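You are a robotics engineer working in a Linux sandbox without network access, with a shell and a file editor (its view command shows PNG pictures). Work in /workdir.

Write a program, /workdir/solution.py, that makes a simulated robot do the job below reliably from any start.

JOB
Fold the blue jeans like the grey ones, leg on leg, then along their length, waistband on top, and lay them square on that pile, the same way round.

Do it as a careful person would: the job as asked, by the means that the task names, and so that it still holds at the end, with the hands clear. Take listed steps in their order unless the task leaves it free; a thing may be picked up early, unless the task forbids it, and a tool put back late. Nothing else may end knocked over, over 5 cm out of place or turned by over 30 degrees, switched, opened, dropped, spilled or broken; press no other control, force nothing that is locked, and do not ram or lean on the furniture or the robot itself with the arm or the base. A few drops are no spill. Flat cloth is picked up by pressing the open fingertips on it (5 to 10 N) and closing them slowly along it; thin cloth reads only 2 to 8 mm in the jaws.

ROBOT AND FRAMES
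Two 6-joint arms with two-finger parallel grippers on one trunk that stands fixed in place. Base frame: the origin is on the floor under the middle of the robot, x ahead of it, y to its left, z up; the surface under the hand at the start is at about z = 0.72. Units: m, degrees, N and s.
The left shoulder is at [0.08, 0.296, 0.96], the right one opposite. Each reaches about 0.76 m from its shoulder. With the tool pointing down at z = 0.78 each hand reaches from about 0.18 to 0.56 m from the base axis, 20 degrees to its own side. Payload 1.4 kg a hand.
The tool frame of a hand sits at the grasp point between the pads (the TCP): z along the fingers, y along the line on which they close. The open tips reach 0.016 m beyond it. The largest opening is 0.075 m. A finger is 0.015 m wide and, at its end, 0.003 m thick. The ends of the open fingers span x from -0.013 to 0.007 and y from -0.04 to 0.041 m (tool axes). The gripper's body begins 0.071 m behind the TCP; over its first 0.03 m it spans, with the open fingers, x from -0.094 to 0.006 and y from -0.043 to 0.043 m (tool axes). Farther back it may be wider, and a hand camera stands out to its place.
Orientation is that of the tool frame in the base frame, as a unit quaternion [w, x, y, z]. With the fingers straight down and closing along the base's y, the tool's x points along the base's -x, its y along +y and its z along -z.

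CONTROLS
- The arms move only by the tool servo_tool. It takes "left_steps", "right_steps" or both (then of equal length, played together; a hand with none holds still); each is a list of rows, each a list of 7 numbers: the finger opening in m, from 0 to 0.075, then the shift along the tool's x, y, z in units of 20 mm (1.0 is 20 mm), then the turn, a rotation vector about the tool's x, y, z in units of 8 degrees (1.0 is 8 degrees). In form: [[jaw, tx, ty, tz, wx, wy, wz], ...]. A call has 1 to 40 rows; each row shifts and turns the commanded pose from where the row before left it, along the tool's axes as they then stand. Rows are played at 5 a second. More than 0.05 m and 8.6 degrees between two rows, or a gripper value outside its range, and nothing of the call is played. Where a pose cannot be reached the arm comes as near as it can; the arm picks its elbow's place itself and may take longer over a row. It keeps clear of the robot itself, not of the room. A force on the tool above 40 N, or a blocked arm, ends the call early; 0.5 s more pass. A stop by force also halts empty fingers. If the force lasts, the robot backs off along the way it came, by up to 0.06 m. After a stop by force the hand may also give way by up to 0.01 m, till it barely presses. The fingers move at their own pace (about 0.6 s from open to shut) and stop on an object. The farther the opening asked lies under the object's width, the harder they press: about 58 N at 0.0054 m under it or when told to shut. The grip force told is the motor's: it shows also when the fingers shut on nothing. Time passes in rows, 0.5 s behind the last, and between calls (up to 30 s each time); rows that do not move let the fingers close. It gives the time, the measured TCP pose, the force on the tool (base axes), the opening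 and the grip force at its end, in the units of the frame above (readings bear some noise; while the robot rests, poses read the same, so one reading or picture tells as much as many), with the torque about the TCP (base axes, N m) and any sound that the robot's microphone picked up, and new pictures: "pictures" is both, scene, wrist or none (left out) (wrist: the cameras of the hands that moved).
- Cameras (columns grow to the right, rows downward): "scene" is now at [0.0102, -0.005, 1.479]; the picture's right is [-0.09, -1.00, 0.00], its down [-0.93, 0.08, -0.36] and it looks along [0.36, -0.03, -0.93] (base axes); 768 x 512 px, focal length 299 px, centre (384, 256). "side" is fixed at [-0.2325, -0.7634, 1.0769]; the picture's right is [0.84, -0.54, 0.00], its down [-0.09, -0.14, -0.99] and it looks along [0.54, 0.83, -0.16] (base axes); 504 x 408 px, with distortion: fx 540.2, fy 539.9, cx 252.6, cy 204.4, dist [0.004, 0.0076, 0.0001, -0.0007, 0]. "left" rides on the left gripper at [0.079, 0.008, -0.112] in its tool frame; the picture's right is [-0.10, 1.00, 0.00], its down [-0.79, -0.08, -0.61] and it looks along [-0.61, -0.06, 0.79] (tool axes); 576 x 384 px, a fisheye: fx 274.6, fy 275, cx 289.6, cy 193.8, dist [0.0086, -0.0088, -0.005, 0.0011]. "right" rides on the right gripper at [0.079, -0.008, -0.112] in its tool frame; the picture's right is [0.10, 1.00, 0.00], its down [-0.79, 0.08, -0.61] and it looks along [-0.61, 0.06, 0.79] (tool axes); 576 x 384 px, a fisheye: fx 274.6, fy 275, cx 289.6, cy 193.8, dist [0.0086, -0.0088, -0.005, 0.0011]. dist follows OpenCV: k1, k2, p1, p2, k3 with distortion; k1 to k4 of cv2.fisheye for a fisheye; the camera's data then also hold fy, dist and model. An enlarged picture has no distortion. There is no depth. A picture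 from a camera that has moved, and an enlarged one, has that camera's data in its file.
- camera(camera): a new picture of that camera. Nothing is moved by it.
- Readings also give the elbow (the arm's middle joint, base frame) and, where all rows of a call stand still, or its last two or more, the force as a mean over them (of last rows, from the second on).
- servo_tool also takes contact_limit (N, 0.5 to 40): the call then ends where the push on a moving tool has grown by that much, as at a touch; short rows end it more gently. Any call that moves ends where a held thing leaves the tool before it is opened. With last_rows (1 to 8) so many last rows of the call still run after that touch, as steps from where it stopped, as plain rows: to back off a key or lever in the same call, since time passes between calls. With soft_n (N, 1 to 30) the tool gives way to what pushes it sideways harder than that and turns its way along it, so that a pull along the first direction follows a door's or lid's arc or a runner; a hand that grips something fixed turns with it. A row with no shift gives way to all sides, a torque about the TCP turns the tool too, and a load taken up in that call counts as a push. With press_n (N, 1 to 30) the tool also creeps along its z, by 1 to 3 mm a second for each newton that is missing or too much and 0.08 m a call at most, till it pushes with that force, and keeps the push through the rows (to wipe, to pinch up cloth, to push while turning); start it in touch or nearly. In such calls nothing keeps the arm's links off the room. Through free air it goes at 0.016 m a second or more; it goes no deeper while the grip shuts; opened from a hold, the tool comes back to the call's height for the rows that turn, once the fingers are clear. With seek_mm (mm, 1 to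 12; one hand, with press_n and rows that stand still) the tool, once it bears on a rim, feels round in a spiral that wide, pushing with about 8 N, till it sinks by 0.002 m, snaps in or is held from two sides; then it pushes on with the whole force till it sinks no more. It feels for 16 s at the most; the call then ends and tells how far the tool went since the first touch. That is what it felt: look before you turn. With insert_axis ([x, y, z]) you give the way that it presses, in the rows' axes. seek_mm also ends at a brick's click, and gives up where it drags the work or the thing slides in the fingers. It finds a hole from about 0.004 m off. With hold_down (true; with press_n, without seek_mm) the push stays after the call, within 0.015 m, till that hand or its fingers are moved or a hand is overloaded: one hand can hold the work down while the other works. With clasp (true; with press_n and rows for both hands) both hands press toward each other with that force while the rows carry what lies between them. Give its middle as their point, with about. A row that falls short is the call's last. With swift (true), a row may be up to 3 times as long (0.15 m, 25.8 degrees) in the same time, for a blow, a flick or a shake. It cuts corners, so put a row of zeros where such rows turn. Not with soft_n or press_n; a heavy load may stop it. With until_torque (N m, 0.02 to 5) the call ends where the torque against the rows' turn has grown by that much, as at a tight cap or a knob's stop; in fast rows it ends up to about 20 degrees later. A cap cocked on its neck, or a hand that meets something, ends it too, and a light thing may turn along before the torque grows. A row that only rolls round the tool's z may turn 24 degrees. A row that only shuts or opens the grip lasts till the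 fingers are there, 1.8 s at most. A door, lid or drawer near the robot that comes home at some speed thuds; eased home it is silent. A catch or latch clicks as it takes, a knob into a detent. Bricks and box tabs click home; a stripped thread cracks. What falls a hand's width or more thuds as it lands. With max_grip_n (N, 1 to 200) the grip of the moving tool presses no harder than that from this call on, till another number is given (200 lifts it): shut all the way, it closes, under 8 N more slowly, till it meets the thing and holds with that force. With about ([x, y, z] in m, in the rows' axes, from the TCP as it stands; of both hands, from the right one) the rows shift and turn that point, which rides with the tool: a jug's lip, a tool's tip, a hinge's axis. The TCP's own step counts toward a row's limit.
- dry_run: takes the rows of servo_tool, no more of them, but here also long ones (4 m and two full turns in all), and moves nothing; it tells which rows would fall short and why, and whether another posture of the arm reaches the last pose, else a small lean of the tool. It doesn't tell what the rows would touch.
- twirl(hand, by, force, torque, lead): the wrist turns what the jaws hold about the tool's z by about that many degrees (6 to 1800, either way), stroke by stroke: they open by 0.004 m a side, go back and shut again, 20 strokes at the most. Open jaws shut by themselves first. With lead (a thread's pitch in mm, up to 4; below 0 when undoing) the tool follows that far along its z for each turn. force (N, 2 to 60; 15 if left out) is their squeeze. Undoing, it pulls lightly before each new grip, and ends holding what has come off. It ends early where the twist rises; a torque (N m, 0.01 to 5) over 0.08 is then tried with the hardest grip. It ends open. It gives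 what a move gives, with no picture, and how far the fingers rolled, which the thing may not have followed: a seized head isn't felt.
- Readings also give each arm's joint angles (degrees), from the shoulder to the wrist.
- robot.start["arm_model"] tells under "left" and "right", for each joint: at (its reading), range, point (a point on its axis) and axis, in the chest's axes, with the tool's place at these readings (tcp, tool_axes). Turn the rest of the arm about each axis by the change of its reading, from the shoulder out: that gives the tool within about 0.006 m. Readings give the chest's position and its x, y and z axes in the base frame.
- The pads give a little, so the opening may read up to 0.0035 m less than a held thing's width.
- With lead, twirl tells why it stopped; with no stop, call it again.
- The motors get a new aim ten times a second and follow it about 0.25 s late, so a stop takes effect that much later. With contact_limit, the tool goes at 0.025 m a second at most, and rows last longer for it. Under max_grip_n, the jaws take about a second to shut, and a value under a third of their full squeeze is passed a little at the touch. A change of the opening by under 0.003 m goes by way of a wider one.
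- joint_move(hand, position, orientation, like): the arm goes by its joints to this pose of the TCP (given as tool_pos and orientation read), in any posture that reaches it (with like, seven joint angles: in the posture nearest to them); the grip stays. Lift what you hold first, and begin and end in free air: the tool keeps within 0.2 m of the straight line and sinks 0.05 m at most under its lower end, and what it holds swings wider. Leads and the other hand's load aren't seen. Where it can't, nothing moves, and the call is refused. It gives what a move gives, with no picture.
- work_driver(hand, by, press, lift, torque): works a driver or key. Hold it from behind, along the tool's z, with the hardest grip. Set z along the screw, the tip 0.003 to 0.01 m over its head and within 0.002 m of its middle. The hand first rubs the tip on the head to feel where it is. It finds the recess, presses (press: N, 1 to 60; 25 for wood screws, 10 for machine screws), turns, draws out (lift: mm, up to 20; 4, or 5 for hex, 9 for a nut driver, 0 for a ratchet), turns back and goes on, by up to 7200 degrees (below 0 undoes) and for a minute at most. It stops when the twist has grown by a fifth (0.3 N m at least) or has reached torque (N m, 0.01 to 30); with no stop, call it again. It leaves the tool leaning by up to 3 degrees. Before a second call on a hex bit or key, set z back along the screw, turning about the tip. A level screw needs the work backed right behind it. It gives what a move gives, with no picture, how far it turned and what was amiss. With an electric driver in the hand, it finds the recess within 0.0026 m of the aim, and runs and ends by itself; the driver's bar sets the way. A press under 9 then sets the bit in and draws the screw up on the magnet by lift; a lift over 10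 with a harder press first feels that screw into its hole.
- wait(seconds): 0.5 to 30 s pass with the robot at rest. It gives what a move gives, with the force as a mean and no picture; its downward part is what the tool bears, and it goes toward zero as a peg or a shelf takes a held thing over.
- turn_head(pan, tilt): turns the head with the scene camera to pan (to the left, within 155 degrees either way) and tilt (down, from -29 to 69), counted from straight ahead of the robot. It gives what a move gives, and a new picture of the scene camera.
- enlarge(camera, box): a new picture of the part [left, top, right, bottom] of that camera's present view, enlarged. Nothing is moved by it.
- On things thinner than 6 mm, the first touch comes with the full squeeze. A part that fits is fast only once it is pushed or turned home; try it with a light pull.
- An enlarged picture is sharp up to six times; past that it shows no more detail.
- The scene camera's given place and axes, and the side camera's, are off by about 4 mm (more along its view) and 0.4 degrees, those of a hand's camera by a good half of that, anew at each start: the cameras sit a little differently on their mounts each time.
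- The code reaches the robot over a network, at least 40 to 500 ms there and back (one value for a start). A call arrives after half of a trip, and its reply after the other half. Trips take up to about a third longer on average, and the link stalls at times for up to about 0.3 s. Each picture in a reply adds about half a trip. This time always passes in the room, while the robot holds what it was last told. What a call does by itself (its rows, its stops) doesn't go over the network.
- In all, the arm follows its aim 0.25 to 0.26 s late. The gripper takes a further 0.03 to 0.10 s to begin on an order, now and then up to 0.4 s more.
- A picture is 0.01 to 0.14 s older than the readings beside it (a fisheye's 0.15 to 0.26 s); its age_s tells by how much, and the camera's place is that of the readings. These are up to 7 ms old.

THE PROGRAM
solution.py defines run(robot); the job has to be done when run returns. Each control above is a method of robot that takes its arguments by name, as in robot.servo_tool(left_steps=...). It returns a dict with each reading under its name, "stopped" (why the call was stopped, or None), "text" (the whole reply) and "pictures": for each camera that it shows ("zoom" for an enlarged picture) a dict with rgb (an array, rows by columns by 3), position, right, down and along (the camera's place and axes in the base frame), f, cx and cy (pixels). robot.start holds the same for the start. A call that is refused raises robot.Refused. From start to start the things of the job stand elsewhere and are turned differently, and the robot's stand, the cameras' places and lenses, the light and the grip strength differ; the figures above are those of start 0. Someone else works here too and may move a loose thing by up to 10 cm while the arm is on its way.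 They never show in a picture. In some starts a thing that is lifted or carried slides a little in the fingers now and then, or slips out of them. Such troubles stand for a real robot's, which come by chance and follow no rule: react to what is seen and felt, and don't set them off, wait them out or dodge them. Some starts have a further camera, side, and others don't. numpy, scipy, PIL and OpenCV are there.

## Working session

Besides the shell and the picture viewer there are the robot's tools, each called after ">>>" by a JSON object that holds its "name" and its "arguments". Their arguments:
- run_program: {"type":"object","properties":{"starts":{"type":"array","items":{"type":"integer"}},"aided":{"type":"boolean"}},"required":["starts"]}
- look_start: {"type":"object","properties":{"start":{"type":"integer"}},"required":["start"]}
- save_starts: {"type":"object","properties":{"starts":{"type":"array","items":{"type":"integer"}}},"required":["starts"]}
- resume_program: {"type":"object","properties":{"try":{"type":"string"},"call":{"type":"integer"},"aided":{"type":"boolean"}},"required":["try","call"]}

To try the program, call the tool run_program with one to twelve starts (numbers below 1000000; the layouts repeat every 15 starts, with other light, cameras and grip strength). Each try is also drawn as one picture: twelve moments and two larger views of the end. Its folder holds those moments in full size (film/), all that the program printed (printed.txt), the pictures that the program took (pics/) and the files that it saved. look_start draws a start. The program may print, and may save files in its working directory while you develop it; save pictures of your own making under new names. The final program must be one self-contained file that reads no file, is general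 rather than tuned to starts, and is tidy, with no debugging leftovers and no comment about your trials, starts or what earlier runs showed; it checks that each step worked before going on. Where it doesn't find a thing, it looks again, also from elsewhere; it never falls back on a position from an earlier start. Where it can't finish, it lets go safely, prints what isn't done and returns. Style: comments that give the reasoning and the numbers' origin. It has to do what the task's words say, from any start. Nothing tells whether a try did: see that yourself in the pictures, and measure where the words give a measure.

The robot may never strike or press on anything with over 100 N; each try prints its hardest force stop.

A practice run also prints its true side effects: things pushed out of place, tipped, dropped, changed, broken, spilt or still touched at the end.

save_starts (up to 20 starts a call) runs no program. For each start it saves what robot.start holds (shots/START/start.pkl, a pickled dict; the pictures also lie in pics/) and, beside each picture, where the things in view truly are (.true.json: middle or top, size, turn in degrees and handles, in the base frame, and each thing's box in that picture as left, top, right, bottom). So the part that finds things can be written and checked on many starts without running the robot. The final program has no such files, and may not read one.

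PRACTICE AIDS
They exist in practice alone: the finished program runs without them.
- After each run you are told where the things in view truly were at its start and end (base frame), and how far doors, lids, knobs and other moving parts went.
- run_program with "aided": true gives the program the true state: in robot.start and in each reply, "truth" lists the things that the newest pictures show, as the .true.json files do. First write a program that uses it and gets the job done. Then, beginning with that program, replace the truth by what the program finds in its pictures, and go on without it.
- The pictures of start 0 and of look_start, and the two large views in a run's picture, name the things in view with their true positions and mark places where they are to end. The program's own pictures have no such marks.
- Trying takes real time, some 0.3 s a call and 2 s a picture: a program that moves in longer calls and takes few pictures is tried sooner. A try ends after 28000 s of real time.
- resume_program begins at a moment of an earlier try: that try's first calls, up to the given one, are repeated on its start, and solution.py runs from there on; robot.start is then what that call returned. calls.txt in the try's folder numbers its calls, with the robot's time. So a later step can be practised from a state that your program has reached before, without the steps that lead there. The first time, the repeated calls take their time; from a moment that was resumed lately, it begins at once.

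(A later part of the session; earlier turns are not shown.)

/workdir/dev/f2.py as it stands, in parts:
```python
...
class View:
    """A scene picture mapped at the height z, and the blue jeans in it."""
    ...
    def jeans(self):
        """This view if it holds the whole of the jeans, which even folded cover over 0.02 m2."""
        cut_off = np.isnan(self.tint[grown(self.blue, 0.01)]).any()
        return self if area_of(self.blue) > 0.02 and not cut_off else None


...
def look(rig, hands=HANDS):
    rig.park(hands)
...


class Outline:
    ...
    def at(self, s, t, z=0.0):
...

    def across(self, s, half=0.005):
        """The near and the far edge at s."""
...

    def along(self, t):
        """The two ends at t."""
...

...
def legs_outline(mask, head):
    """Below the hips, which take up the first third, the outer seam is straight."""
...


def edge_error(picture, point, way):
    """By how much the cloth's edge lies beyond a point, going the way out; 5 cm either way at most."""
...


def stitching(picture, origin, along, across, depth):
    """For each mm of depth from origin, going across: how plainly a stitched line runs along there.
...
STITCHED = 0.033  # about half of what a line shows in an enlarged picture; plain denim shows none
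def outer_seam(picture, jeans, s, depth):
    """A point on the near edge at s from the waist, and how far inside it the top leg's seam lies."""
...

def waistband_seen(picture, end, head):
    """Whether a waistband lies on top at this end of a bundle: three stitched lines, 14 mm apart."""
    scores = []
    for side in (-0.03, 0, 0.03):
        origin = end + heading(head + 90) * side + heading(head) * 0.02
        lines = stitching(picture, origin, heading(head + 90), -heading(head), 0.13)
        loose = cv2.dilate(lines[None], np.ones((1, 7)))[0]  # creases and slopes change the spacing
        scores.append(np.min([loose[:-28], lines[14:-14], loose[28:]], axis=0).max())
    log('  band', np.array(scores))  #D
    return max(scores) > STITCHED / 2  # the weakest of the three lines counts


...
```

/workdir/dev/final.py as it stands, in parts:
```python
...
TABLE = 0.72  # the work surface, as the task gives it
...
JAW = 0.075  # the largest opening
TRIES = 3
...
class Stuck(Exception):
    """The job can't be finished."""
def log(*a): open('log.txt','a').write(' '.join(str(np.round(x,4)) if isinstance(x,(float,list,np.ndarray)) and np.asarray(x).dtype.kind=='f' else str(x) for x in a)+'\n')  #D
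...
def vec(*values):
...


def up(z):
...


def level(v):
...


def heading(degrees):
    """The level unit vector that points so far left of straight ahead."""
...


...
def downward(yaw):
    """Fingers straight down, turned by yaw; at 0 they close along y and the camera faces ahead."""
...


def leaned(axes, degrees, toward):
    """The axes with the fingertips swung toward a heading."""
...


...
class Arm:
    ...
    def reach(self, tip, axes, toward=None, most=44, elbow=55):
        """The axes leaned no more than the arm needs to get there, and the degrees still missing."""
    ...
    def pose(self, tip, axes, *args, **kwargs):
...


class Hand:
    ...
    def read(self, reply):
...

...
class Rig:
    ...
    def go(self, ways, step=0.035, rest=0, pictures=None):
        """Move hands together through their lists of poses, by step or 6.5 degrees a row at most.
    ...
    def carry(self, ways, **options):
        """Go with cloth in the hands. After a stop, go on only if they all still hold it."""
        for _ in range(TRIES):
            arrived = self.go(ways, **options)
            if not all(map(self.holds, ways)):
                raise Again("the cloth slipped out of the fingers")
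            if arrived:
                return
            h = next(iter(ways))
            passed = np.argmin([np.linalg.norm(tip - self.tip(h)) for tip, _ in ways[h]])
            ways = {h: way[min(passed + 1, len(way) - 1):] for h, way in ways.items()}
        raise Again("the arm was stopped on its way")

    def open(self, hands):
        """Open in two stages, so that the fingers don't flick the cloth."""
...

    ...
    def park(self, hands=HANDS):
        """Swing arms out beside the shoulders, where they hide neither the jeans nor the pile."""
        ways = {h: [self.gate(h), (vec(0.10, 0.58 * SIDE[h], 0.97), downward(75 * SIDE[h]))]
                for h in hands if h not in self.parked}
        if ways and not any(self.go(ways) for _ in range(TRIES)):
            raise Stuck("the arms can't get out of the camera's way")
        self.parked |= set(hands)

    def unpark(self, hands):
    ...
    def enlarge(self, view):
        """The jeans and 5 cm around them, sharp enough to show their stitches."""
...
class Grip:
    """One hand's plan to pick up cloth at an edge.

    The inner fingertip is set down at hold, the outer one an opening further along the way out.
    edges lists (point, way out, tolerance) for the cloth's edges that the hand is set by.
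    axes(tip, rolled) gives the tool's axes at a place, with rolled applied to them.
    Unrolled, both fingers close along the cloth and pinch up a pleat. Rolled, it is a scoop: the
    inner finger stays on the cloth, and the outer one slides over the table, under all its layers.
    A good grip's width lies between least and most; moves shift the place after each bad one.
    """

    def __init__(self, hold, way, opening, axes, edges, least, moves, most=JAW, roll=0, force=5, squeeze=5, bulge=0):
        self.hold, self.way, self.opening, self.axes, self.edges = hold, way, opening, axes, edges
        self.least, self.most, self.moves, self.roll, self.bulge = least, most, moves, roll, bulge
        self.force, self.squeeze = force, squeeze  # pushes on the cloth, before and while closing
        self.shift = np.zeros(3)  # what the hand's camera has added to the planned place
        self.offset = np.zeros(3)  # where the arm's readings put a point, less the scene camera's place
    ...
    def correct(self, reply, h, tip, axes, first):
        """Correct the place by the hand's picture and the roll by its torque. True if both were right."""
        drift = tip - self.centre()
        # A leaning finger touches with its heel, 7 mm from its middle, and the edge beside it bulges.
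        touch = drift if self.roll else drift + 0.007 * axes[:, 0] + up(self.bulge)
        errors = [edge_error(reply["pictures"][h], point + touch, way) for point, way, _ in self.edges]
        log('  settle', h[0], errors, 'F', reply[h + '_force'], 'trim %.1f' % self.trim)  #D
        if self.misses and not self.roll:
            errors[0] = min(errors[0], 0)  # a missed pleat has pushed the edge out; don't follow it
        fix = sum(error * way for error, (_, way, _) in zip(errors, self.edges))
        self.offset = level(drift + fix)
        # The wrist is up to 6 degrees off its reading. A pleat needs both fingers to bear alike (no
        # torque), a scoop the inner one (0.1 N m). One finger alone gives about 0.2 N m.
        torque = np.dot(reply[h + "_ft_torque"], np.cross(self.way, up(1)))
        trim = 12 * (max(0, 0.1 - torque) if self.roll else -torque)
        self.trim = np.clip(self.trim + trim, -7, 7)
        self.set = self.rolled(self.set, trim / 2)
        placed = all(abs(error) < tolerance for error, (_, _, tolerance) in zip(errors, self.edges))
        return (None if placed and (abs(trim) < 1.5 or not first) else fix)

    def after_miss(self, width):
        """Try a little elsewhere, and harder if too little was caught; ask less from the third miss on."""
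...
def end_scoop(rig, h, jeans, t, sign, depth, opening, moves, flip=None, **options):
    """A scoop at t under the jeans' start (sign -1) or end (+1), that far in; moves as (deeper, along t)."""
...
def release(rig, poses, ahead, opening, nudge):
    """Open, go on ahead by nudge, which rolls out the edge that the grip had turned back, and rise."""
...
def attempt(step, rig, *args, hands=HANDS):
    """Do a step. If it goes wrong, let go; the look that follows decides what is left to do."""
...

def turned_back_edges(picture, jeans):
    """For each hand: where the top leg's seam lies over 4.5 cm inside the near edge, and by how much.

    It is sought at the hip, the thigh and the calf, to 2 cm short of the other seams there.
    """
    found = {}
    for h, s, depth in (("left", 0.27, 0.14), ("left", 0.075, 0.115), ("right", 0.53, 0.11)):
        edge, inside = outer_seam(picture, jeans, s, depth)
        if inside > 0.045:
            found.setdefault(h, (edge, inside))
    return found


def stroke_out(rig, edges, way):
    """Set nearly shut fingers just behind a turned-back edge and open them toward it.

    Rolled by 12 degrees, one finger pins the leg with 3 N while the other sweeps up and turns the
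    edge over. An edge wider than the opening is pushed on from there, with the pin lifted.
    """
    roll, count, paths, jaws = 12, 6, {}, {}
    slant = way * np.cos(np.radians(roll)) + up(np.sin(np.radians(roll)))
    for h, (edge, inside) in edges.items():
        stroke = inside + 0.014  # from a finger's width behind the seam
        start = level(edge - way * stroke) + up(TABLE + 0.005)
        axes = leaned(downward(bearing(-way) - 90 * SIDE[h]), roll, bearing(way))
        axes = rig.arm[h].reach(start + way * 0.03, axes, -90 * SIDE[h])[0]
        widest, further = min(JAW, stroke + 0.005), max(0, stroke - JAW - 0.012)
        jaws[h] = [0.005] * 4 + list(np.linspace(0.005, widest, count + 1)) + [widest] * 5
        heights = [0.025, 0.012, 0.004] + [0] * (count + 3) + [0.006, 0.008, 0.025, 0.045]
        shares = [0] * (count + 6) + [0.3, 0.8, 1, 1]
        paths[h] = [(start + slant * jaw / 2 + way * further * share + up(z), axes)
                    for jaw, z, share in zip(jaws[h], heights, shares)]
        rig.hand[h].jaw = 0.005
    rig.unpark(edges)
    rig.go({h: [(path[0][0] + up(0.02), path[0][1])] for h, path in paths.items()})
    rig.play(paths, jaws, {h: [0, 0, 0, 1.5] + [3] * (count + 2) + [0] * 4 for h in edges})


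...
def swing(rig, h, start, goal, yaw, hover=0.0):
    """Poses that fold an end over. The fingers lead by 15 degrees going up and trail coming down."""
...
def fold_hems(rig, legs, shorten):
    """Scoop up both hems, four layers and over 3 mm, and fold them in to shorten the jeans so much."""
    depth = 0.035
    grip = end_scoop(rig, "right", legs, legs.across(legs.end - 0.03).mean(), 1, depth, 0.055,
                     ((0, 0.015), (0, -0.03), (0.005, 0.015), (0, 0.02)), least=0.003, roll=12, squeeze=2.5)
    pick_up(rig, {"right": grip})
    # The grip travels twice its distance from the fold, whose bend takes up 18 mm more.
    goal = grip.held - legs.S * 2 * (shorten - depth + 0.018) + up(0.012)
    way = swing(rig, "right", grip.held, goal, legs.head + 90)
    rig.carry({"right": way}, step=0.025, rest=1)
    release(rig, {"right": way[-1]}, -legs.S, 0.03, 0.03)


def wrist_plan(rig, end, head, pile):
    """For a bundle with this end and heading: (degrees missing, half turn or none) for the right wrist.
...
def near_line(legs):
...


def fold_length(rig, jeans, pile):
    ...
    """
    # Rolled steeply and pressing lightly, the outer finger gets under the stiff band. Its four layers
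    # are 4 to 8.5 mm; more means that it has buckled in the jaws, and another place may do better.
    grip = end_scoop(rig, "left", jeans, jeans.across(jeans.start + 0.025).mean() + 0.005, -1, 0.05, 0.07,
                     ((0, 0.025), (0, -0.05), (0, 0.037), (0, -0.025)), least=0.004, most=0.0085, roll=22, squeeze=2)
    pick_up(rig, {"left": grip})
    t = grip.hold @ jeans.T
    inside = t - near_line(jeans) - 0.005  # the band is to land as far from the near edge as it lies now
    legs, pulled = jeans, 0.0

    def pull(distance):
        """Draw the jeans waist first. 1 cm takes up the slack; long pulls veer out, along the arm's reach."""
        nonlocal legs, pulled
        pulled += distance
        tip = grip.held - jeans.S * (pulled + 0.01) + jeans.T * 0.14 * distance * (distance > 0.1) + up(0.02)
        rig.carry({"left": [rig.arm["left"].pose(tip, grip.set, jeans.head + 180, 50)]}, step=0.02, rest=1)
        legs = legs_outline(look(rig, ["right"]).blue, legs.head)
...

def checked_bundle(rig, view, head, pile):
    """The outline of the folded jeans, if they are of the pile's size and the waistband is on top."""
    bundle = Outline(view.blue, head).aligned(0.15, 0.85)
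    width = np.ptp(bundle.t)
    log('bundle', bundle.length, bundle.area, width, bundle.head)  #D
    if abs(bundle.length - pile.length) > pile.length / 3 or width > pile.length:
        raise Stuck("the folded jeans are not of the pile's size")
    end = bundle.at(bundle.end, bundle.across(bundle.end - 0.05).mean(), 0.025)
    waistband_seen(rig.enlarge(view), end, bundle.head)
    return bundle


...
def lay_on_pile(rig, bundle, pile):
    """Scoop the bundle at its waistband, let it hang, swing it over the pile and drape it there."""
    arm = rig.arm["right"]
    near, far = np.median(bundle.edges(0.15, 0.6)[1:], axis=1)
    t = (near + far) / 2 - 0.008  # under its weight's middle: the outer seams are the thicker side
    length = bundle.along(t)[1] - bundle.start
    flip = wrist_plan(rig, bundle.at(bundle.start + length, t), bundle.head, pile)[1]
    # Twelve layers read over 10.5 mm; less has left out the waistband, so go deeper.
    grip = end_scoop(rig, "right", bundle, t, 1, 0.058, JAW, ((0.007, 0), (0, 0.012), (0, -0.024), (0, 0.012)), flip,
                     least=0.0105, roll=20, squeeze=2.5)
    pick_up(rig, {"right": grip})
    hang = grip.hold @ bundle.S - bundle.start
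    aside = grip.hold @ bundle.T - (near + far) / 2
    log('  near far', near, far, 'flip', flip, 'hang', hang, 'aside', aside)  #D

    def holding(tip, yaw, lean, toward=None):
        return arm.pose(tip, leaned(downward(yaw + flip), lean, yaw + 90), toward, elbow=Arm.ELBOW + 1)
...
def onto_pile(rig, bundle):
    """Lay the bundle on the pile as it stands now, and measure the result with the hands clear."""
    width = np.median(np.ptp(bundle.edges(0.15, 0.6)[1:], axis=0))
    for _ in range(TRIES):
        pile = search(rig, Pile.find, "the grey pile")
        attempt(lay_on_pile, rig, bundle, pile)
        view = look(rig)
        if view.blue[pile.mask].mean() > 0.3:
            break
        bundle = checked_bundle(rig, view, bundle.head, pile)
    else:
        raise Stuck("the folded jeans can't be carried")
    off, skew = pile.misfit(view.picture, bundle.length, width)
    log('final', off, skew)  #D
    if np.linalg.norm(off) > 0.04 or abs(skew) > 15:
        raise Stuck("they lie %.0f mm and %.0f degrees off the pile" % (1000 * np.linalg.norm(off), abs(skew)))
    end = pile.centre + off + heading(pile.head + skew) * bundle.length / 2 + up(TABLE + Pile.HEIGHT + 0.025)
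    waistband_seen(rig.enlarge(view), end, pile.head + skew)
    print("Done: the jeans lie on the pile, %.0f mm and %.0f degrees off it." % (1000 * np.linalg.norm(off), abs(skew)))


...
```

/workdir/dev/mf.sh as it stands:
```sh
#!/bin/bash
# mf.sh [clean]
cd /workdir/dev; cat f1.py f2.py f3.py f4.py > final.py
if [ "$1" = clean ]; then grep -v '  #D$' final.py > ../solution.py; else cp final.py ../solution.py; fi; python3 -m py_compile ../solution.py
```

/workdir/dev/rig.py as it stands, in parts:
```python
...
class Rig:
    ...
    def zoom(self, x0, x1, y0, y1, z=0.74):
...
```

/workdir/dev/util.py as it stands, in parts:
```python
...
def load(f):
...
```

View /workdir/pics/m.png

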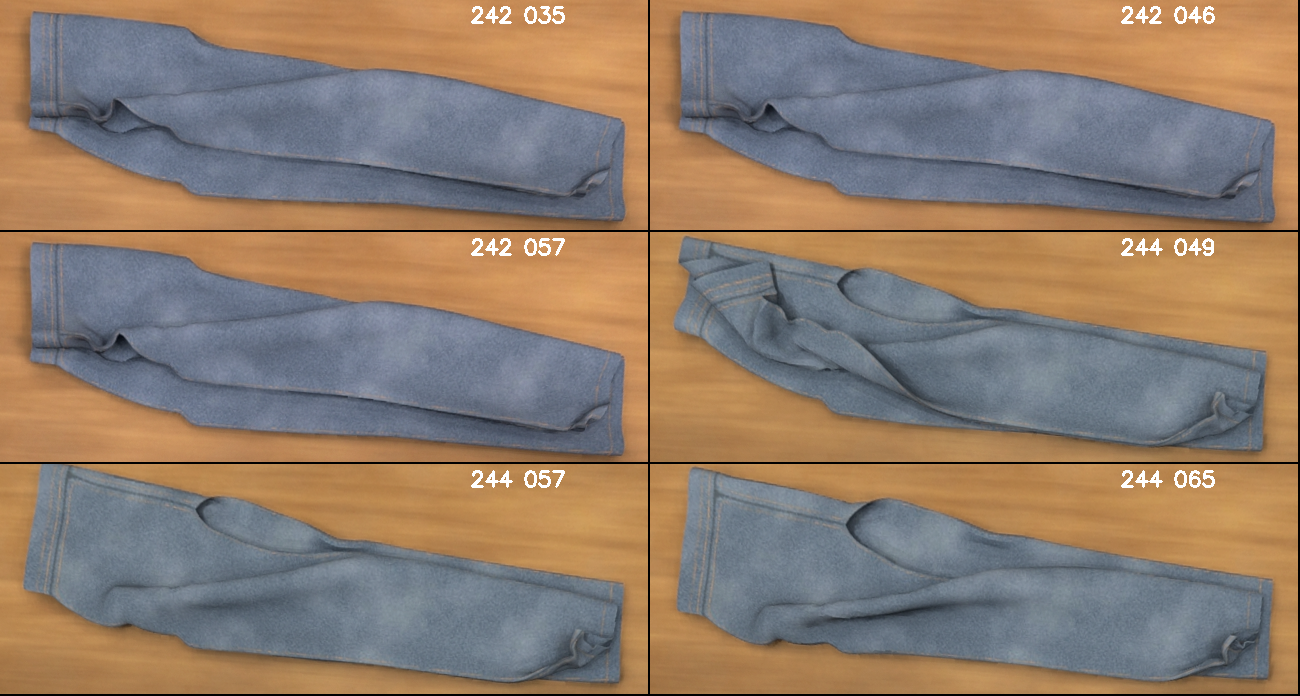

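```bash
cd /workdir/dev; python3 - <<'E'
import re
def sub(f,a,b):
    s=open(f).read(); assert s.count(a)==1,(f,a,s.count(a)); open(f,'w').write(s.replace(a,b))

# ---- parking fallback
sub('f1.py','''        if ways and not any(self.go(ways) for _ in range(TRIES)):
            raise Stuck("the arms can't get out of the camera's way")
        self.parked |= set(hands)
''','''        for _ in range(TRIES):
            if not ways or self.go(ways):
                self.parked |= set(hands)
                return
            for h in ways:  # held up by the robot's own body: first straight away from it and up
                tip, axes = self.hand[h].aim
                self.go({h: [(tip + vec(0.05, 0, 0.04), axes)]})
        raise Stuck("the arms can't get out of the camera's way")
''')

# ---- corner probe
sub('f2.py','''def waistband_seen(''','''def turned_corner(picture, jeans):
    """The same for a corner of the waist that is turned back: its band's lines slant by about 35 degrees.

    They are sought from 6 cm inside, past the outer seams, and the band's edge lies 2 cm behind them.
    """
    for s in (0.06, 0.045):
        near, far = jeans.across(jeans.start + s)
        origin = jeans.at(jeans.start + s, near + 0.06, 0.012)
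        lines = stitching(picture, origin, heading(jeans.head + 35), jeans.T, max(far - near - 0.06, 0.01))
        log('  corner %.3f: %d mm, %d' % (s, 60 + lines.argmax(), 1000 * lines.max()))  #D
        if lines.max() > 1.4 * STITCHED:  # the fly's seam, at a slant to the search, reaches STITCHED
            behind = min(near + 0.08 + 0.001 * lines.argmax(), far - 0.025)  # with room for a finger
            near = jeans.across(jeans.start + 0.07)[0]
            return jeans.at(jeans.start + 0.07, near), behind - near
    return None, 0.0


def waistband_seen(''')
s=open('f3.py').read()
a=s.index('def turned_back_edges'); b=s.index('def stroke_out')
s=s[:a]+'''def turned_back_edges(picture, jeans):
    """For each hand: where the top leg's edge lies turned back, and how far inside its seam is there.

    The seam is sought at the hip, the thigh and the calf, to 2 cm short of the other seams there.
    Up to 5.5 cm it has merely landed short. At the thigh the inseam may pass for it, so the hip decides.
    """
    hip, thigh, calf = (outer_seam(picture, jeans, s, depth) for s, depth in ((0.16, 0.125), (0.27, 0.14), (0.53, 0.11)))
    corner = turned_corner(picture, jeans)
    found = {"left": corner if corner[1] else thigh if thigh[1] > hip[1] > 0.055 else hip, "right": calf}
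    return {h: (edge, inside) for h, (edge, inside) in found.items() if inside > 0.055}


'''+s[b:]
open('f3.py','w').write(s)

# ---- scoop height
sub('f3.py','''        self.offset = level(drift + fix)
''','''        self.offset = level(drift + fix)
        # A finger on the table reads 2 to 4 mm under the planned height. If it reads above it, the
        # hand is truly lower than it reads and bears too hard to slide: come down again less far.
        high = (drift - self.shift)[2] if self.roll else 0
        fix = fix + up(min(high + 0.003, 0.006) * (high > 0))
''')
sub('f3.py','''        placed = all(abs(error) < tolerance for error, (_, _, tolerance) in zip(errors, self.edges))
        return (None if placed and (abs(trim) < 1.5 or not first) else fix)
''','''        placed = all(abs(error) < tolerance for error, (_, _, tolerance) in zip(errors, self.edges))
        log('     high %.4f' % high)  #D
        return None if placed and not (first and (abs(trim) > 1.5 or high > 0)) else fix
''')
sub('f3.py','''"""Correct the place by the hand's picture and the roll by its torque. True if both were right."""''',
 '''"""Correct the roll by the torque; return the shift that the hand's picture asks for, or None."""''')
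sub('f3.py','''        # torque), a scoop the inner one (0.1 N m). One finger alone gives about 0.2 N m.''',
 '''        # torque), a scoop the outer one (0.1 N m). One finger alone gives about 0.2 N m.''')
sub('f3.py','''    Unrolled, both fingers close along the cloth and pinch up a pleat. Rolled, it is a scoop: the
    inner finger stays on the cloth, and the outer one slides over the table, under all its layers.
''','''    Unrolled, both fingers close along the cloth and pinch up a pleat. Rolled, it is a scoop: the
    outer finger slides over the table, under all layers, while the inner one comes down on them.
''')
sub('f3.py','''    for _ in range(TRIES):
        edges = turned_back_edges''','''    for _ in range(TRIES):  # what three strokes leave ends up inside the bundle
        edges = turned_back_edges''')

# ---- hems
sub('f4.py','''    """Scoop up both hems, four layers and over 3 mm, and fold them in to shorten the jeans so much."""
    depth = 0.035
    grip = end_scoop(rig, "right", legs, legs.across(legs.end - 0.03).mean(), 1, depth, 0.055,
                     ((0, 0.015), (0, -0.03), (0.005, 0.015), (0, 0.02)), least=0.003, roll=12, squeeze=2.5)
''','''    """Scoop up both hems, four layers and over 3 mm, and fold them in to shorten the jeans so much.

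    The top hem may lie 2 cm short, and the pleat has creased its near half: grip deep, past the middle.
    """
    depth = 0.045
    grip = end_scoop(rig, "right", legs, legs.across(legs.end - 0.03).mean() + 0.015, 1, depth, 0.065,
                     ((0, 0.012), (0, -0.03), (0.005, 0.015), (0, -0.025)), least=0.003, roll=12, squeeze=2.5)
''')

# ---- pulls and landing
s=open('f4.py').read()
a=s.index('    legs, pulled = jeans, 0.0'); b=s.index('def checked_bundle')
s=s[:a]+'''    legs, pulled = jeans, 0.035  # the hand goes that far before the hems follow: slack, and soft joints

    def pull(distance):
        """Draw the jeans waist first. Long pulls veer out, along the arm's reach."""
        nonlocal legs, pulled
        pulled += distance
        tip = grip.held - jeans.S * pulled + jeans.T * 0.14 * distance * (distance > 0.1) + up(0.02)
        rig.carry({"left": [rig.arm["left"].pose(tip, grip.set, jeans.head + 180, 50)]}, step=0.02, rest=1)
        legs = legs_outline(look(rig, ["right"]).blue, legs.head)

    def landing():
        """Where the band's grip first comes down: 3 cm short of the hems' fold, for it can only go on."""
        near = near_line(legs)
        return legs.at(legs.along(near + 0.09)[1] - 0.03, near + inside, 0.025)

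    # The rolled right hand needs 8 cm between the hems and the pile, over the depth of its body.
    for _ in range(TRIES):
        hem = legs.at(legs.end, legs.across(legs.end - 0.03).mean())
        beside, beyond = (pile.points - hem) @ legs.T, (pile.points - hem) @ legs.S
        room = beyond[(beside > -0.03) & (beside < 0.11)].min(initial=1)
        log('  room %.3f' % room)  #D
        if room > 0.08:
            break
        pull(0.1 - room)
    wanted = legs.end - jeans.length + 2 * pile.length + 0.005  # where the hems' fold is to lie
    for tries in range(TRIES + 1):
        log('  extra %.3f head %.1f' % (legs.end - wanted, legs.head))  #D
        if legs.end - wanted < 0.09:  # under twice the grip's depth there is nothing to fold
            break
        if tries == TRIES:
            raise Stuck("the hems can't be folded in")
        attempt(fold_hems, rig, legs, legs.end - wanted, hands=["right"])
        legs = legs_outline(look(rig, ["right"]).blue, legs.head)

    # The shortest pull after which the left hand reaches the fold and the right wrist lacks 15
    # degrees at most, which the soft bundle forgives. Past 0.37 m the waist would leave its reach.
    plans = []
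    for distance in np.arange(0, 0.37 - pulled, 0.025):
        fold = landing() + legs.S * (0.03 - distance)
        if not rig.arm["left"].reach(fold, downward(legs.head + 90), legs.head, 28, 50)[1]:
            plans.append((max(wrist_plan(rig, fold - legs.T * 0.025 - up(0.025), legs.head, pile)[0], 15), distance))
            if plans[-1][0] == 15:
                break
    distance = min(plans, default=(0, 0.37 - pulled))[1]
    log('  pull %.3f' % distance, str(np.round(plans, 2).tolist()))  #D
    if distance > 0:
        pull(distance)

    def landed(tip):
        return rig.arm["left"].pose(tip, leaned(downward(legs.head + 90), -5, legs.head), legs.head, 50)

    way = swing(rig, "left", rig.hand["left"].aim[0] - up(0.02), landing(), legs.head + 90, 0.02)
    rig.carry({"left": way + [landed(landing())]}, step=0.025, rest=2, pictures="wrist")
    # Arm and scene camera may differ by 2 cm, so the hand's camera tells how far the fold still is.
    # Let go 15 mm short of it, the band rolls out just to it.
    fold = level(rig.tip("left") + legs.S * 0.015 - legs.T * (inside - 0.05)) + up(TABLE + 0.006)
    short = edge_error(rig.reply["pictures"]["left"], fold, legs.S)
    log('  short %.4f' % short, 'inside %.3f' % inside, fold)  #D
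    goal = landed(landing() + legs.S * np.clip(short, 0.001, 0.035))
    rig.carry({"left": [goal]}, step=0.01, rest=1)
    release(rig, {"left": goal}, legs.S, 0.04, 0.02)


'''+s[b:]
open('f4.py','w').write(s)
sub('f4.py','''    """The outline of the folded jeans, if they are of the pile's size and the waistband is on top."""''','''    """The outline of the folded jeans, if they are of the pile's size."""''')
sub('f4.py','''    end = bundle.at(bundle.end, bundle.across(bundle.end - 0.05).mean(), 0.025)
    waistband_seen(rig.enlarge(view), end, bundle.head)
''','''    waistband_seen(rig.enlarge(view), bundle.at(bundle.end, bundle.across(bundle.end - 0.05).mean(), 0.025), bundle.head)  #D
''')
sub('f4.py','''    waistband_seen(rig.enlarge(view), end, pile.head + skew)
''','''    if not waistband_seen(rig.enlarge(view), end, pile.head + skew):
        raise Stuck("their waistband is not to be seen on top, over the grey one")
''')
sub('f4.py','''1, 0.058, JAW, ((0.007, 0),''','''1, 0.06, JAW, ((0.005, 0),''')
E
./mf.sh
cat > tprobe.py <<'E'
import re,glob,sys,json,numpy as np,cv2
from util import load
import final as F
for d in sorted(sum([glob.glob(f'../runs/{r}_*') for r in sys.argv[1:]],[])):
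  for f in sorted(glob.glob(d+'/pics/*zoom.png')):
    p=load(f); v=F.View(p)
    if not v.blue.any(): continue
    j=F.legs_outline(v.blue,-94)
    if not(0.65<j.length and 0.08<j.area<0.13): continue
    out=[]; F.log=lambda *a:out.append(a[0].strip())
    e=F.turned_back_edges(p,j)
    print(d[8:],f[-12:-9],{h:(round(x[0]@j.S-j.start,2),round(x[1],3)) for h,x in e.items()},' | '.join(out))
E
python3 tprobe.py 036 037 039 041 | sed 's/np.float64//g'
```

```text
036_start225 025 {} seam 0.16: 10 mm, 50 | seam 0.27: 16 mm, 108 | seam 0.53: 27 mm, 100 | corner 0.060: 86 mm, 0 | corner 0.045: 75 mm, 0
036_start226 025 {} seam 0.16: 25 mm, 30 | seam 0.27: 24 mm, 106 | seam 0.53: 22 mm, 121 | corner 0.060: 90 mm, 2 | corner 0.045: 60 mm, 0
036_start227 025 {} seam 0.16: 23 mm, 53 | seam 0.27: 19 mm, 98 | seam 0.53: 13 mm, 128 | corner 0.060: 103 mm, 0 | corner 0.045: 60 mm, 0
036_start228 026 {} seam 0.16: 40 mm, 53 | seam 0.27: 40 mm, 101 | seam 0.53: 37 mm, 120 | corner 0.060: 122 mm, 1 | corner 0.045: 80 mm, 0
036_start228 034 {} seam 0.16: 42 mm, 55 | seam 0.27: 40 mm, 100 | seam 0.53: 37 mm, 117 | corner 0.060: 60 mm, 0 | corner 0.045: 124 mm, 0
036_start229 043 {'left': ((0.27), (0.12)), 'right': ((0.53), (0.068))} seam 0.16: 99 mm, 60 | seam 0.27: 120 mm, 73 | seam 0.53: 68 mm, 81 | corner 0.060: 122 mm, 0 | corner 0.045: 104 mm, 2
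036_start229 051 {} seam 0.16: 18 mm, 71 | seam 0.27: 15 mm, 76 | seam 0.53: 4 mm, 22 | corner 0.060: 72 mm, 0 | corner 0.045: 109 mm, 0
036_start230 037 {} seam 0.16: 18 mm, 61 | seam 0.27: 19 mm, 108 | seam 0.53: 24 mm, 95 | corner 0.060: 60 mm, 0 | corner 0.045: 127 mm, 0
036_start232 034 {'left': ((0.07), (0.088)), 'right': ((0.53), (0.061))} seam 0.16: 106 mm, 47 | seam 0.27: 114 mm, 83 | seam 0.53: 61 mm, 86 | corner 0.060: 65 mm, 63
036_start232 042 {} seam 0.16: 82 mm, 2 | seam 0.27: 139 mm, 5 | seam 0.53: 16 mm, 59 | corner 0.060: 150 mm, 1 | corner 0.045: 137 mm, 0
036_start233 034 {'left': ((0.27), (0.126))} seam 0.16: 120 mm, 49 | seam 0.27: 126 mm, 76 | seam 0.53: 54 mm, 102 | corner 0.060: 82 mm, 0 | corner 0.045: 82 mm, 3
036_start233 042 {} seam 0.16: 93 mm, 1 | seam 0.27: 0 mm, 0 | seam 0.53: 2 mm, 16 | corner 0.060: 140 mm, 0 | corner 0.045: 60 mm, 0
036_start234 036 {} seam 0.16: 1 mm, 1 | seam 0.27: 5 mm, 14 | seam 0.53: 37 mm, 89 | corner 0.060: 103 mm, 1 | corner 0.045: 141 mm, 5
036_start235 025 {'left': ((0.16), (0.116))} seam 0.16: 116 mm, 74 | seam 0.27: 113 mm, 96 | seam 0.53: 41 mm, 56 | corner 0.060: 94 mm, 3 | corner 0.045: 80 mm, 40
036_start235 033 {} seam 0.16: 5 mm, 14 | seam 0.27: 7 mm, 85 | seam 0.53: 22 mm, 106 | corner 0.060: 96 mm, 0 | corner 0.045: 103 mm, 0
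036_start236 025 {} seam 0.16: 33 mm, 52 | seam 0.27: 31 mm, 103 | seam 0.53: 24 mm, 105 | corner 0.060: 60 mm, 0 | corner 0.045: 76 mm, 0
036_start239 035 {'left': ((0.27), (0.098))} seam 0.16: 95 mm, 74 | seam 0.27: 98 mm, 89 | seam 0.53: 33 mm, 92 | corner 0.060: 61 mm, 7 | corner 0.045: 60 mm, 22
036_start239 043 {} seam 0.16: 101 mm, 0 | seam 0.27: 139 mm, 2 | seam 0.53: 13 mm, 64 | corner 0.060: 96 mm, 1 | corner 0.045: 60 mm, 0
037_start240 026 {} seam 0.16: 4 mm, 24 | seam 0.27: 4 mm, 26 | seam 0.53: 6 mm, 14 | corner 0.060: 94 mm, 0 | corner 0.045: 60 mm, 0
037_start241 036 {} seam 0.16: 71 mm, 2 | seam 0.27: 73 mm, 6 | seam 0.53: 8 mm, 69 | corner 0.060: 147 mm, 2 | corner 0.045: 156 mm, 5
037_start242 031 {'left': ((0.16), (0.056))} seam 0.16: 56 mm, 34 | seam 0.27: 50 mm, 112 | seam 0.53: 22 mm, 121 | corner 0.060: 67 mm, 29 | corner 0.045: 60 mm, 11
037_start242 039 {} seam 0.16: 54 mm, 28 | seam 0.27: 49 mm, 112 | seam 0.53: 22 mm, 115 | corner 0.060: 67 mm, 25 | corner 0.045: 60 mm, 16
037_start242 047 {} seam 0.16: 59 mm, 26 | seam 0.27: 50 mm, 114 | seam 0.53: 22 mm, 124 | corner 0.060: 66 mm, 17 | corner 0.045: 61 mm, 7
037_start243 032 {} seam 0.16: 25 mm, 58 | seam 0.27: 22 mm, 111 | seam 0.53: 21 mm, 133 | corner 0.060: 60 mm, 0 | corner 0.045: 60 mm, 0
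037_start244 045 {'left': ((0.07), (0.129))} seam 0.16: 61 mm, 53 | seam 0.27: 47 mm, 73 | seam 0.53: 29 mm, 71 | corner 0.060: 128 mm, 68
037_start244 053 {'left': ((0.07), (0.13))} seam 0.16: 49 mm, 58 | seam 0.27: 38 mm, 106 | seam 0.53: 28 mm, 60 | corner 0.060: 131 mm, 20 | corner 0.045: 110 mm, 50
037_start245 036 {} seam 0.16: 53 mm, 32 | seam 0.27: 45 mm, 102 | seam 0.53: 23 mm, 108 | corner 0.060: 63 mm, 3 | corner 0.045: 71 mm, 0
037_start245 044 {} seam 0.16: 49 mm, 30 | seam 0.27: 44 mm, 117 | seam 0.53: 22 mm, 131 | corner 0.060: 69 mm, 1 | corner 0.045: 60 mm, 0
037_start245 052 {} seam 0.16: 47 mm, 30 | seam 0.27: 44 mm, 117 | seam 0.53: 22 mm, 129 | corner 0.060: 70 mm, 1 | corner 0.045: 60 mm, 2
037_start246 036 {} seam 0.16: 8 mm, 22 | seam 0.27: 9 mm, 111 | seam 0.53: 13 mm, 117 | corner 0.060: 135 mm, 0 | corner 0.045: 123 mm, 0
037_start247 042 {} seam 0.16: 67 mm, 3 | seam 0.27: 4 mm, 19 | seam 0.53: 17 mm, 55 | corner 0.060: 78 mm, 1 | corner 0.045: 152 mm, 10
037_start248 041 {} seam 0.16: 16 mm, 44 | seam 0.27: 10 mm, 93 | seam 0.53: 8 mm, 57 | corner 0.060: 139 mm, 0 | corner 0.045: 134 mm, 8
037_start251 038 {'left': ((0.07), (0.097))} seam 0.16: 96 mm, 63 | seam 0.27: 114 mm, 84 | seam 0.53: 48 mm, 110 | corner 0.060: 72 mm, 65
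037_start251 046 {'left': ((0.07), (0.116))} seam 0.16: 78 mm, 82 | seam 0.27: 134 mm, 72 | seam 0.53: 3 mm, 24 | corner 0.060: 97 mm, 141
037_start251 054 {} seam 0.16: 84 mm, 2 | seam 0.27: 139 mm, 4 | seam 0.53: 3 mm, 19 | corner 0.060: 104 mm, 0 | corner 0.045: 123 mm, 0
037_start253 034 {} seam 0.16: 19 mm, 66 | seam 0.27: 19 mm, 111 | seam 0.53: 17 mm, 102 | corner 0.060: 125 mm, 0 | corner 0.045: 60 mm, 0
037_start254 026 {} seam 0.16: 85 mm, 1 | seam 0.27: 3 mm, 13 | seam 0.53: 4 mm, 17 | corner 0.060: 60 mm, 0 | corner 0.045: 60 mm, 0
039_start244 048 {'left': ((0.07), (0.108))} seam 0.16: 86 mm, 73 | seam 0.27: 120 mm, 41 | seam 0.53: 5 mm, 68 | corner 0.060: 82 mm, 132
039_start244 056 {'left': ((0.07), (0.115))} seam 0.16: 123 mm, 75 | seam 0.27: 118 mm, 55 | seam 0.53: 4 mm, 27 | corner 0.060: 88 mm, 159
039_start244 063 {'left': ((0.07), (0.105))} seam 0.16: 86 mm, 74 | seam 0.27: 98 mm, 70 | seam 0.53: 4 mm, 8 | corner 0.060: 83 mm, 165
041_start244 049 {'left': ((0.07), (0.108))} seam 0.16: 86 mm, 64 | seam 0.27: 120 mm, 44 | seam 0.53: 5 mm, 67 | corner 0.060: 82 mm, 139
041_start244 057 {} seam 0.16: 65 mm, 1 | seam 0.27: 121 mm, 45 | seam 0.53: 4 mm, 19 | corner 0.060: 96 mm, 1 | corner 0.045: 147 mm, 0
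041_start244 065 {} seam 0.16: 44 mm, 4 | seam 0.27: 99 mm, 58 | seam 0.53: 3 mm, 11 | corner 0.060: 157 mm, 21 | corner 0.045: 144 mm, 17
```

```bash
cd /workdir/dev; python3 - <<'E'
def sub(f,a,b):
    s=open(f).read(); assert s.count(a)==1,(f,a,s.count(a)); open(f,'w').write(s.replace(a,b))
sub('f2.py','They are sought from 6 cm inside','They are sought from 7 cm inside')
sub('f2.py','near + 0.06, 0.012)','near + 0.07, 0.012)')
sub('f2.py','max(far - near - 0.06, 0.01)','max(far - near - 0.07, 0.01)')
sub('f2.py','(s, 60 + lines','(s, 70 + lines')
sub('f2.py','near + 0.08 + 0.001','near + 0.09 + 0.001')
sub('f3.py','Up to 5.5 cm it has','Up to 6 cm it has')
sub('f3.py','thigh if thigh[1] > hip[1] > 0.055 else hip','thigh if min(thigh[1], hip[1]) > 0.06 else hip')
sub('f3.py','if inside > 0.055}','if inside > 0.06}')
E
./mf.sh; python3 tprobe.py 036 037 039 041 | sed 's/np.float64//g' | grep -v '{}' | cut -c1-100; cat fake2.py; python3 fake2.py 0 4 8 2>&1 | tail; python3 fake2.py flap 0 2>&1 | tail -5
```

```text
036_start229 043 {'left': ((0.27), (0.12)), 'right': ((0.53), (0.068))} seam 0.16: 99 mm, 60 | seam 
036_start232 034 {'left': ((0.27), (0.114)), 'right': ((0.53), (0.061))} seam 0.16: 106 mm, 47 | sea
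036_start233 034 {'left': ((0.27), (0.126))} seam 0.16: 120 mm, 49 | seam 0.27: 126 mm, 76 | seam 0.
036_start235 025 {'left': ((0.27), (0.113))} seam 0.16: 116 mm, 74 | seam 0.27: 113 mm, 96 | seam 0.
036_start239 035 {'left': ((0.27), (0.098))} seam 0.16: 95 mm, 74 | seam 0.27: 98 mm, 89 | seam 0.53
037_start244 045 {'left': ((0.07), (0.129))} seam 0.16: 61 mm, 53 | seam 0.27: 47 mm, 73 | seam 0.53
037_start244 053 {'left': ((0.07), (0.13))} seam 0.16: 49 mm, 58 | seam 0.27: 38 mm, 106 | seam 0.53
037_start251 038 {'left': ((0.07), (0.097))} seam 0.16: 96 mm, 63 | seam 0.27: 114 mm, 84 | seam 0.5
037_start251 046 {'left': ((0.07), (0.116))} seam 0.16: 78 mm, 82 | seam 0.27: 134 mm, 72 | seam 0.5
039_start244 048 {'left': ((0.07), (0.108))} seam 0.16: 86 mm, 73 | seam 0.27: 120 mm, 41 | seam 0.5
039_start244 056 {'left': ((0.07), (0.115))} seam 0.16: 123 mm, 75 | seam 0.27: 118 mm, 55 | seam 0.
039_start244 063 {'left': ((0.07), (0.105))} seam 0.16: 86 mm, 74 | seam 0.27: 98 mm, 70 | seam 0.53
041_start244 049 {'left': ((0.07), (0.108))} seam 0.16: 86 mm, 64 | seam 0.27: 120 mm, 44 | seam 0.5
"""Kinematic stand-in for the final program; pictures come from a recorded run."""
import sys,pickle,glob,importlib.util,os
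from util import *
from fake import Fake
sp=importlib.util.spec_from_file_location('sol','/workdir/solution.py'); M=importlib.util.module_from_spec(sp); sp.loader.exec_module(M)
real=M.edge_error; M.edge_error=lambda *a,**k: real(*a,**k)*0+0.001
rel=M.release
def release(*a,**k):
    d=f.keep if f.stage==2 else f.d; rel(*a,**k); f.stage+=1; f.d=d
sw=M.swing
def swing(*a,**k): f.keep=f.d; return sw(*a,**k)
M.swing=swing; M.release=release
pu=M.pick_up
def pick_up(rig,grips):
    for g in grips.values(): g.most=1
    pu(rig,grips)
M.pick_up=pick_up
fo=M.Pile.follow
def follow(s,p): r=fo(s,p); f.stage+=1; f.d=np.zeros(3); return r
M.Pile.follow=follow
if 'flap' in sys.argv:
    sys.argv.remove('flap'); os_=M.outer_seam; M.outer_seam=lambda *a:(os_(*a)[0],0.1)
if os.path.exists('log.txt'): os.remove('log.txt')
for k in sys.argv[1:]:
    f=Fake(int(k),M); M.run(f); print('start',k,'time',round(f.t),'calls',f.n)
Not done: laying them square on the pile. Reason: the folded jeans are not of the pile's size.
start 0 time 127 calls 54
Not done: laying them square on the pile. Reason: they lie 68 mm and 12 degrees off the pile.
start 4 time 153 calls 60
Not done: laying them square on the pile. Reason: they lie 81 mm and 18 degrees off the pile.
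start 8 time 134 calls 58
Not done: laying them square on the pile. Reason: the folded jeans are not of the pile's size.
start 0 time 179 calls 71
```

>>> {"name": "run_program", "arguments": {"starts": [255,256,257,258,259,260,261,262,263,264,265,266], "aided": true}}

```text
start 255: the program ran to its end; ended at 145 s after 62 calls; force stops 0; side effects: none; picture: runs/042_start255/film.png
truly, at the start (base frame, m): blue jeans middle [0.417, 0.023, 0.724]
truly, at the end (base frame, m): blue jeans middle [0.362, -0.519, 0.787]; folded grey jeans middle [0.358, -0.507, 0.76], turned -88.0 degrees; folded grey jeans middle [0.366, -0.505, 0.733], turned -91.0 degrees; gold baseball topper middle [0.191, -0.952, 0.763], turned 45.0 degrees
Done: the jeans lie on the pile, 7 mm and 8 degrees off it.

start 256: the program ran to its end; ended at 185 s after 74 calls; force stops 0; side effects: none; picture: runs/042_start256/film.png
truly, at the start (base frame, m): blue jeans middle [0.417, 0.023, 0.724]
truly, at the end (base frame, m): blue jeans middle [0.326, -0.516, 0.786]; folded grey jeans middle [0.35, -0.503, 0.76], turned -76.0 degrees; folded grey jeans middle [0.357, -0.5, 0.733], turned -79.0 degrees; gold baseball topper middle [0.191, -0.952, 0.763], turned 45.0 degrees
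Done: the jeans lie on the pile, 15 mm and 3 degrees off it.

start 257: the program ran to its end; ended at 187 s after 69 calls; force stops 0; side effects: none; picture: runs/042_start257/film.png
truly, at the start (base frame, m): blue jeans middle [0.452, -0.154, 0.724]
truly, at the end (base frame, m): blue jeans middle [0.414, -0.684, 0.787]; folded grey jeans middle [0.399, -0.687, 0.76], turned -96.0 degrees; folded grey jeans middle [0.407, -0.686, 0.733], turned -98.0 degrees
Done: the jeans lie on the pile, 12 mm and 2 degrees off it.

start 258: the program ran to its end; ended at 171 s after 60 calls; force stops 0; side effects: none; picture: runs/042_start258/film.png
truly, at the start (base frame, m): blue jeans middle [0.487, 0.023, 0.724]
truly, at the end (base frame, m): blue jeans middle [0.412, -0.514, 0.787]; folded grey jeans middle [0.409, -0.523, 0.76], turned -92.0 degrees; folded grey jeans middle [0.417, -0.522, 0.733], turned -95.0 degrees
Done: the jeans lie on the pile, 2 mm and 7 degrees off it.

start 259: the program ran to its end; ended at 153 s after 63 calls; force stops 0; side effects: none; picture: runs/042_start259/film.png
truly, at the start (base frame, m): blue jeans middle [0.452, 0.129, 0.724]; folded grey jeans middle [0.423, -0.394, 0.76], turned -100.0 degrees; folded grey jeans middle [0.432, -0.394, 0.733], turned -102.0 degrees
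truly, at the end (base frame, m): blue jeans middle [0.421, -0.385, 0.788]; gold baseball topper middle [0.226, -0.846, 0.763], turned 45.0 degrees; gold acorn nut middle [0.322, -0.842, 0.74], turned 45.0 degrees; folded grey jeans middle [0.424, -0.394, 0.76], turned -100.0 degrees
Done: the jeans lie on the pile, 15 mm and 3 degrees off it.

start 260: the program ran to its end; ended at 215 s after 88 calls; force stops 0; side effects: none; picture: runs/042_start260/film.png
truly, at the start (base frame, m): blue jeans middle [0.417, -0.048, 0.724]; folded grey jeans middle [0.375, -0.574, 0.76], turned -112.0 degrees
truly, at the end (base frame, m): blue jeans middle [0.394, -0.581, 0.786]; folded grey jeans middle [0.376, -0.574, 0.76], turned -112.0 degrees; folded grey jeans middle [0.384, -0.576, 0.733], turned -115.0 degrees
Not done: laying them square on the pile. Reason: their waistband is not to be seen on top, over the grey one.

start 261: the program ran to its end; ended at 162 s after 67 calls; force stops 0; side effects: none; picture: runs/042_start261/film.png
truly, at the start (base frame, m): blue jeans middle [0.452, -0.012, 0.724]
truly, at the end (base frame, m): blue jeans middle [0.425, -0.533, 0.789]; folded grey jeans middle [0.414, -0.549, 0.76], turned -87.0 degrees; folded grey jeans middle [0.422, -0.548, 0.733], turned -89.0 degrees
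Done: the jeans lie on the pile, 2 mm and 4 degrees off it.

start 262: the program ran to its end; ended at 152 s after 66 calls; force stops 0; side effects: none; picture: runs/042_start262/film.png
truly, at the start (base frame, m): blue jeans middle [0.417, -0.048, 0.724]
truly, at the end (base frame, m): blue jeans middle [0.363, -0.579, 0.789]; folded grey jeans middle [0.364, -0.58, 0.76], turned -100.0 degrees; folded grey jeans middle [0.372, -0.581, 0.733], turned -103.0 degrees
Done: the jeans lie on the pile, 4 mm and 0 degrees off it.

start 263: the program ran to its end; ended at 212 s after 89 calls; force stops 0; side effects: none; picture: runs/042_start263/film.png
truly, at the start (base frame, m): blue jeans middle [0.523, 0.059, 0.724]
truly, at the end (base frame, m): blue jeans middle [0.512, -0.445, 0.788]; gold baseball topper middle [0.297, -0.917, 0.763], turned 45.0 degrees
Done: the jeans lie on the pile, 9 mm and 3 degrees off it.

start 264: the program ran to its end; ended at 179 s after 77 calls; force stops 0; side effects: none; picture: runs/042_start264/film.png
truly, at the start (base frame, m): blue jeans middle [0.452, -0.012, 0.724]; folded grey jeans middle [0.381, -0.554, 0.76], turned -91.0 degrees
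truly, at the end (base frame, m): blue jeans middle [0.381, -0.539, 0.787]; folded grey jeans middle [0.381, -0.554, 0.76], turned -91.0 degrees; folded grey jeans middle [0.389, -0.553, 0.733], turned -94.0 degrees
Done: the jeans lie on the pile, 16 mm and 1 degrees off it.

start 265: the program ran to its end; ended at 168 s after 64 calls; force stops 0; side effects: none; picture: runs/042_start265/film.png
truly, at the start (base frame, m): blue jeans middle [0.417, 0.023, 0.724]
truly, at the end (base frame, m): blue jeans middle [0.416, -0.506, 0.787]; folded grey jeans middle [0.406, -0.506, 0.76], turned -108.0 degrees; folded grey jeans middle [0.413, -0.507, 0.733], turned -111.0 degrees; gold baseball topper middle [0.191, -0.952, 0.763], turned 45.0 degrees
Done: the jeans lie on the pile, 6 mm and 3 degrees off it.

start 266: the program ran to its end; ended at 152 s after 68 calls; force stops 0; side effects: none; picture: runs/042_start266/film.png
truly, at the start (base frame, m): blue jeans middle [0.487, 0.023, 0.724]
truly, at the end (base frame, m): blue jeans middle [0.474, -0.475, 0.788]; folded grey jeans middle [0.466, -0.465, 0.76], turned -111.0 degrees
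Done: the jeans lie on the pile, 6 mm and 6 degrees off it.
```

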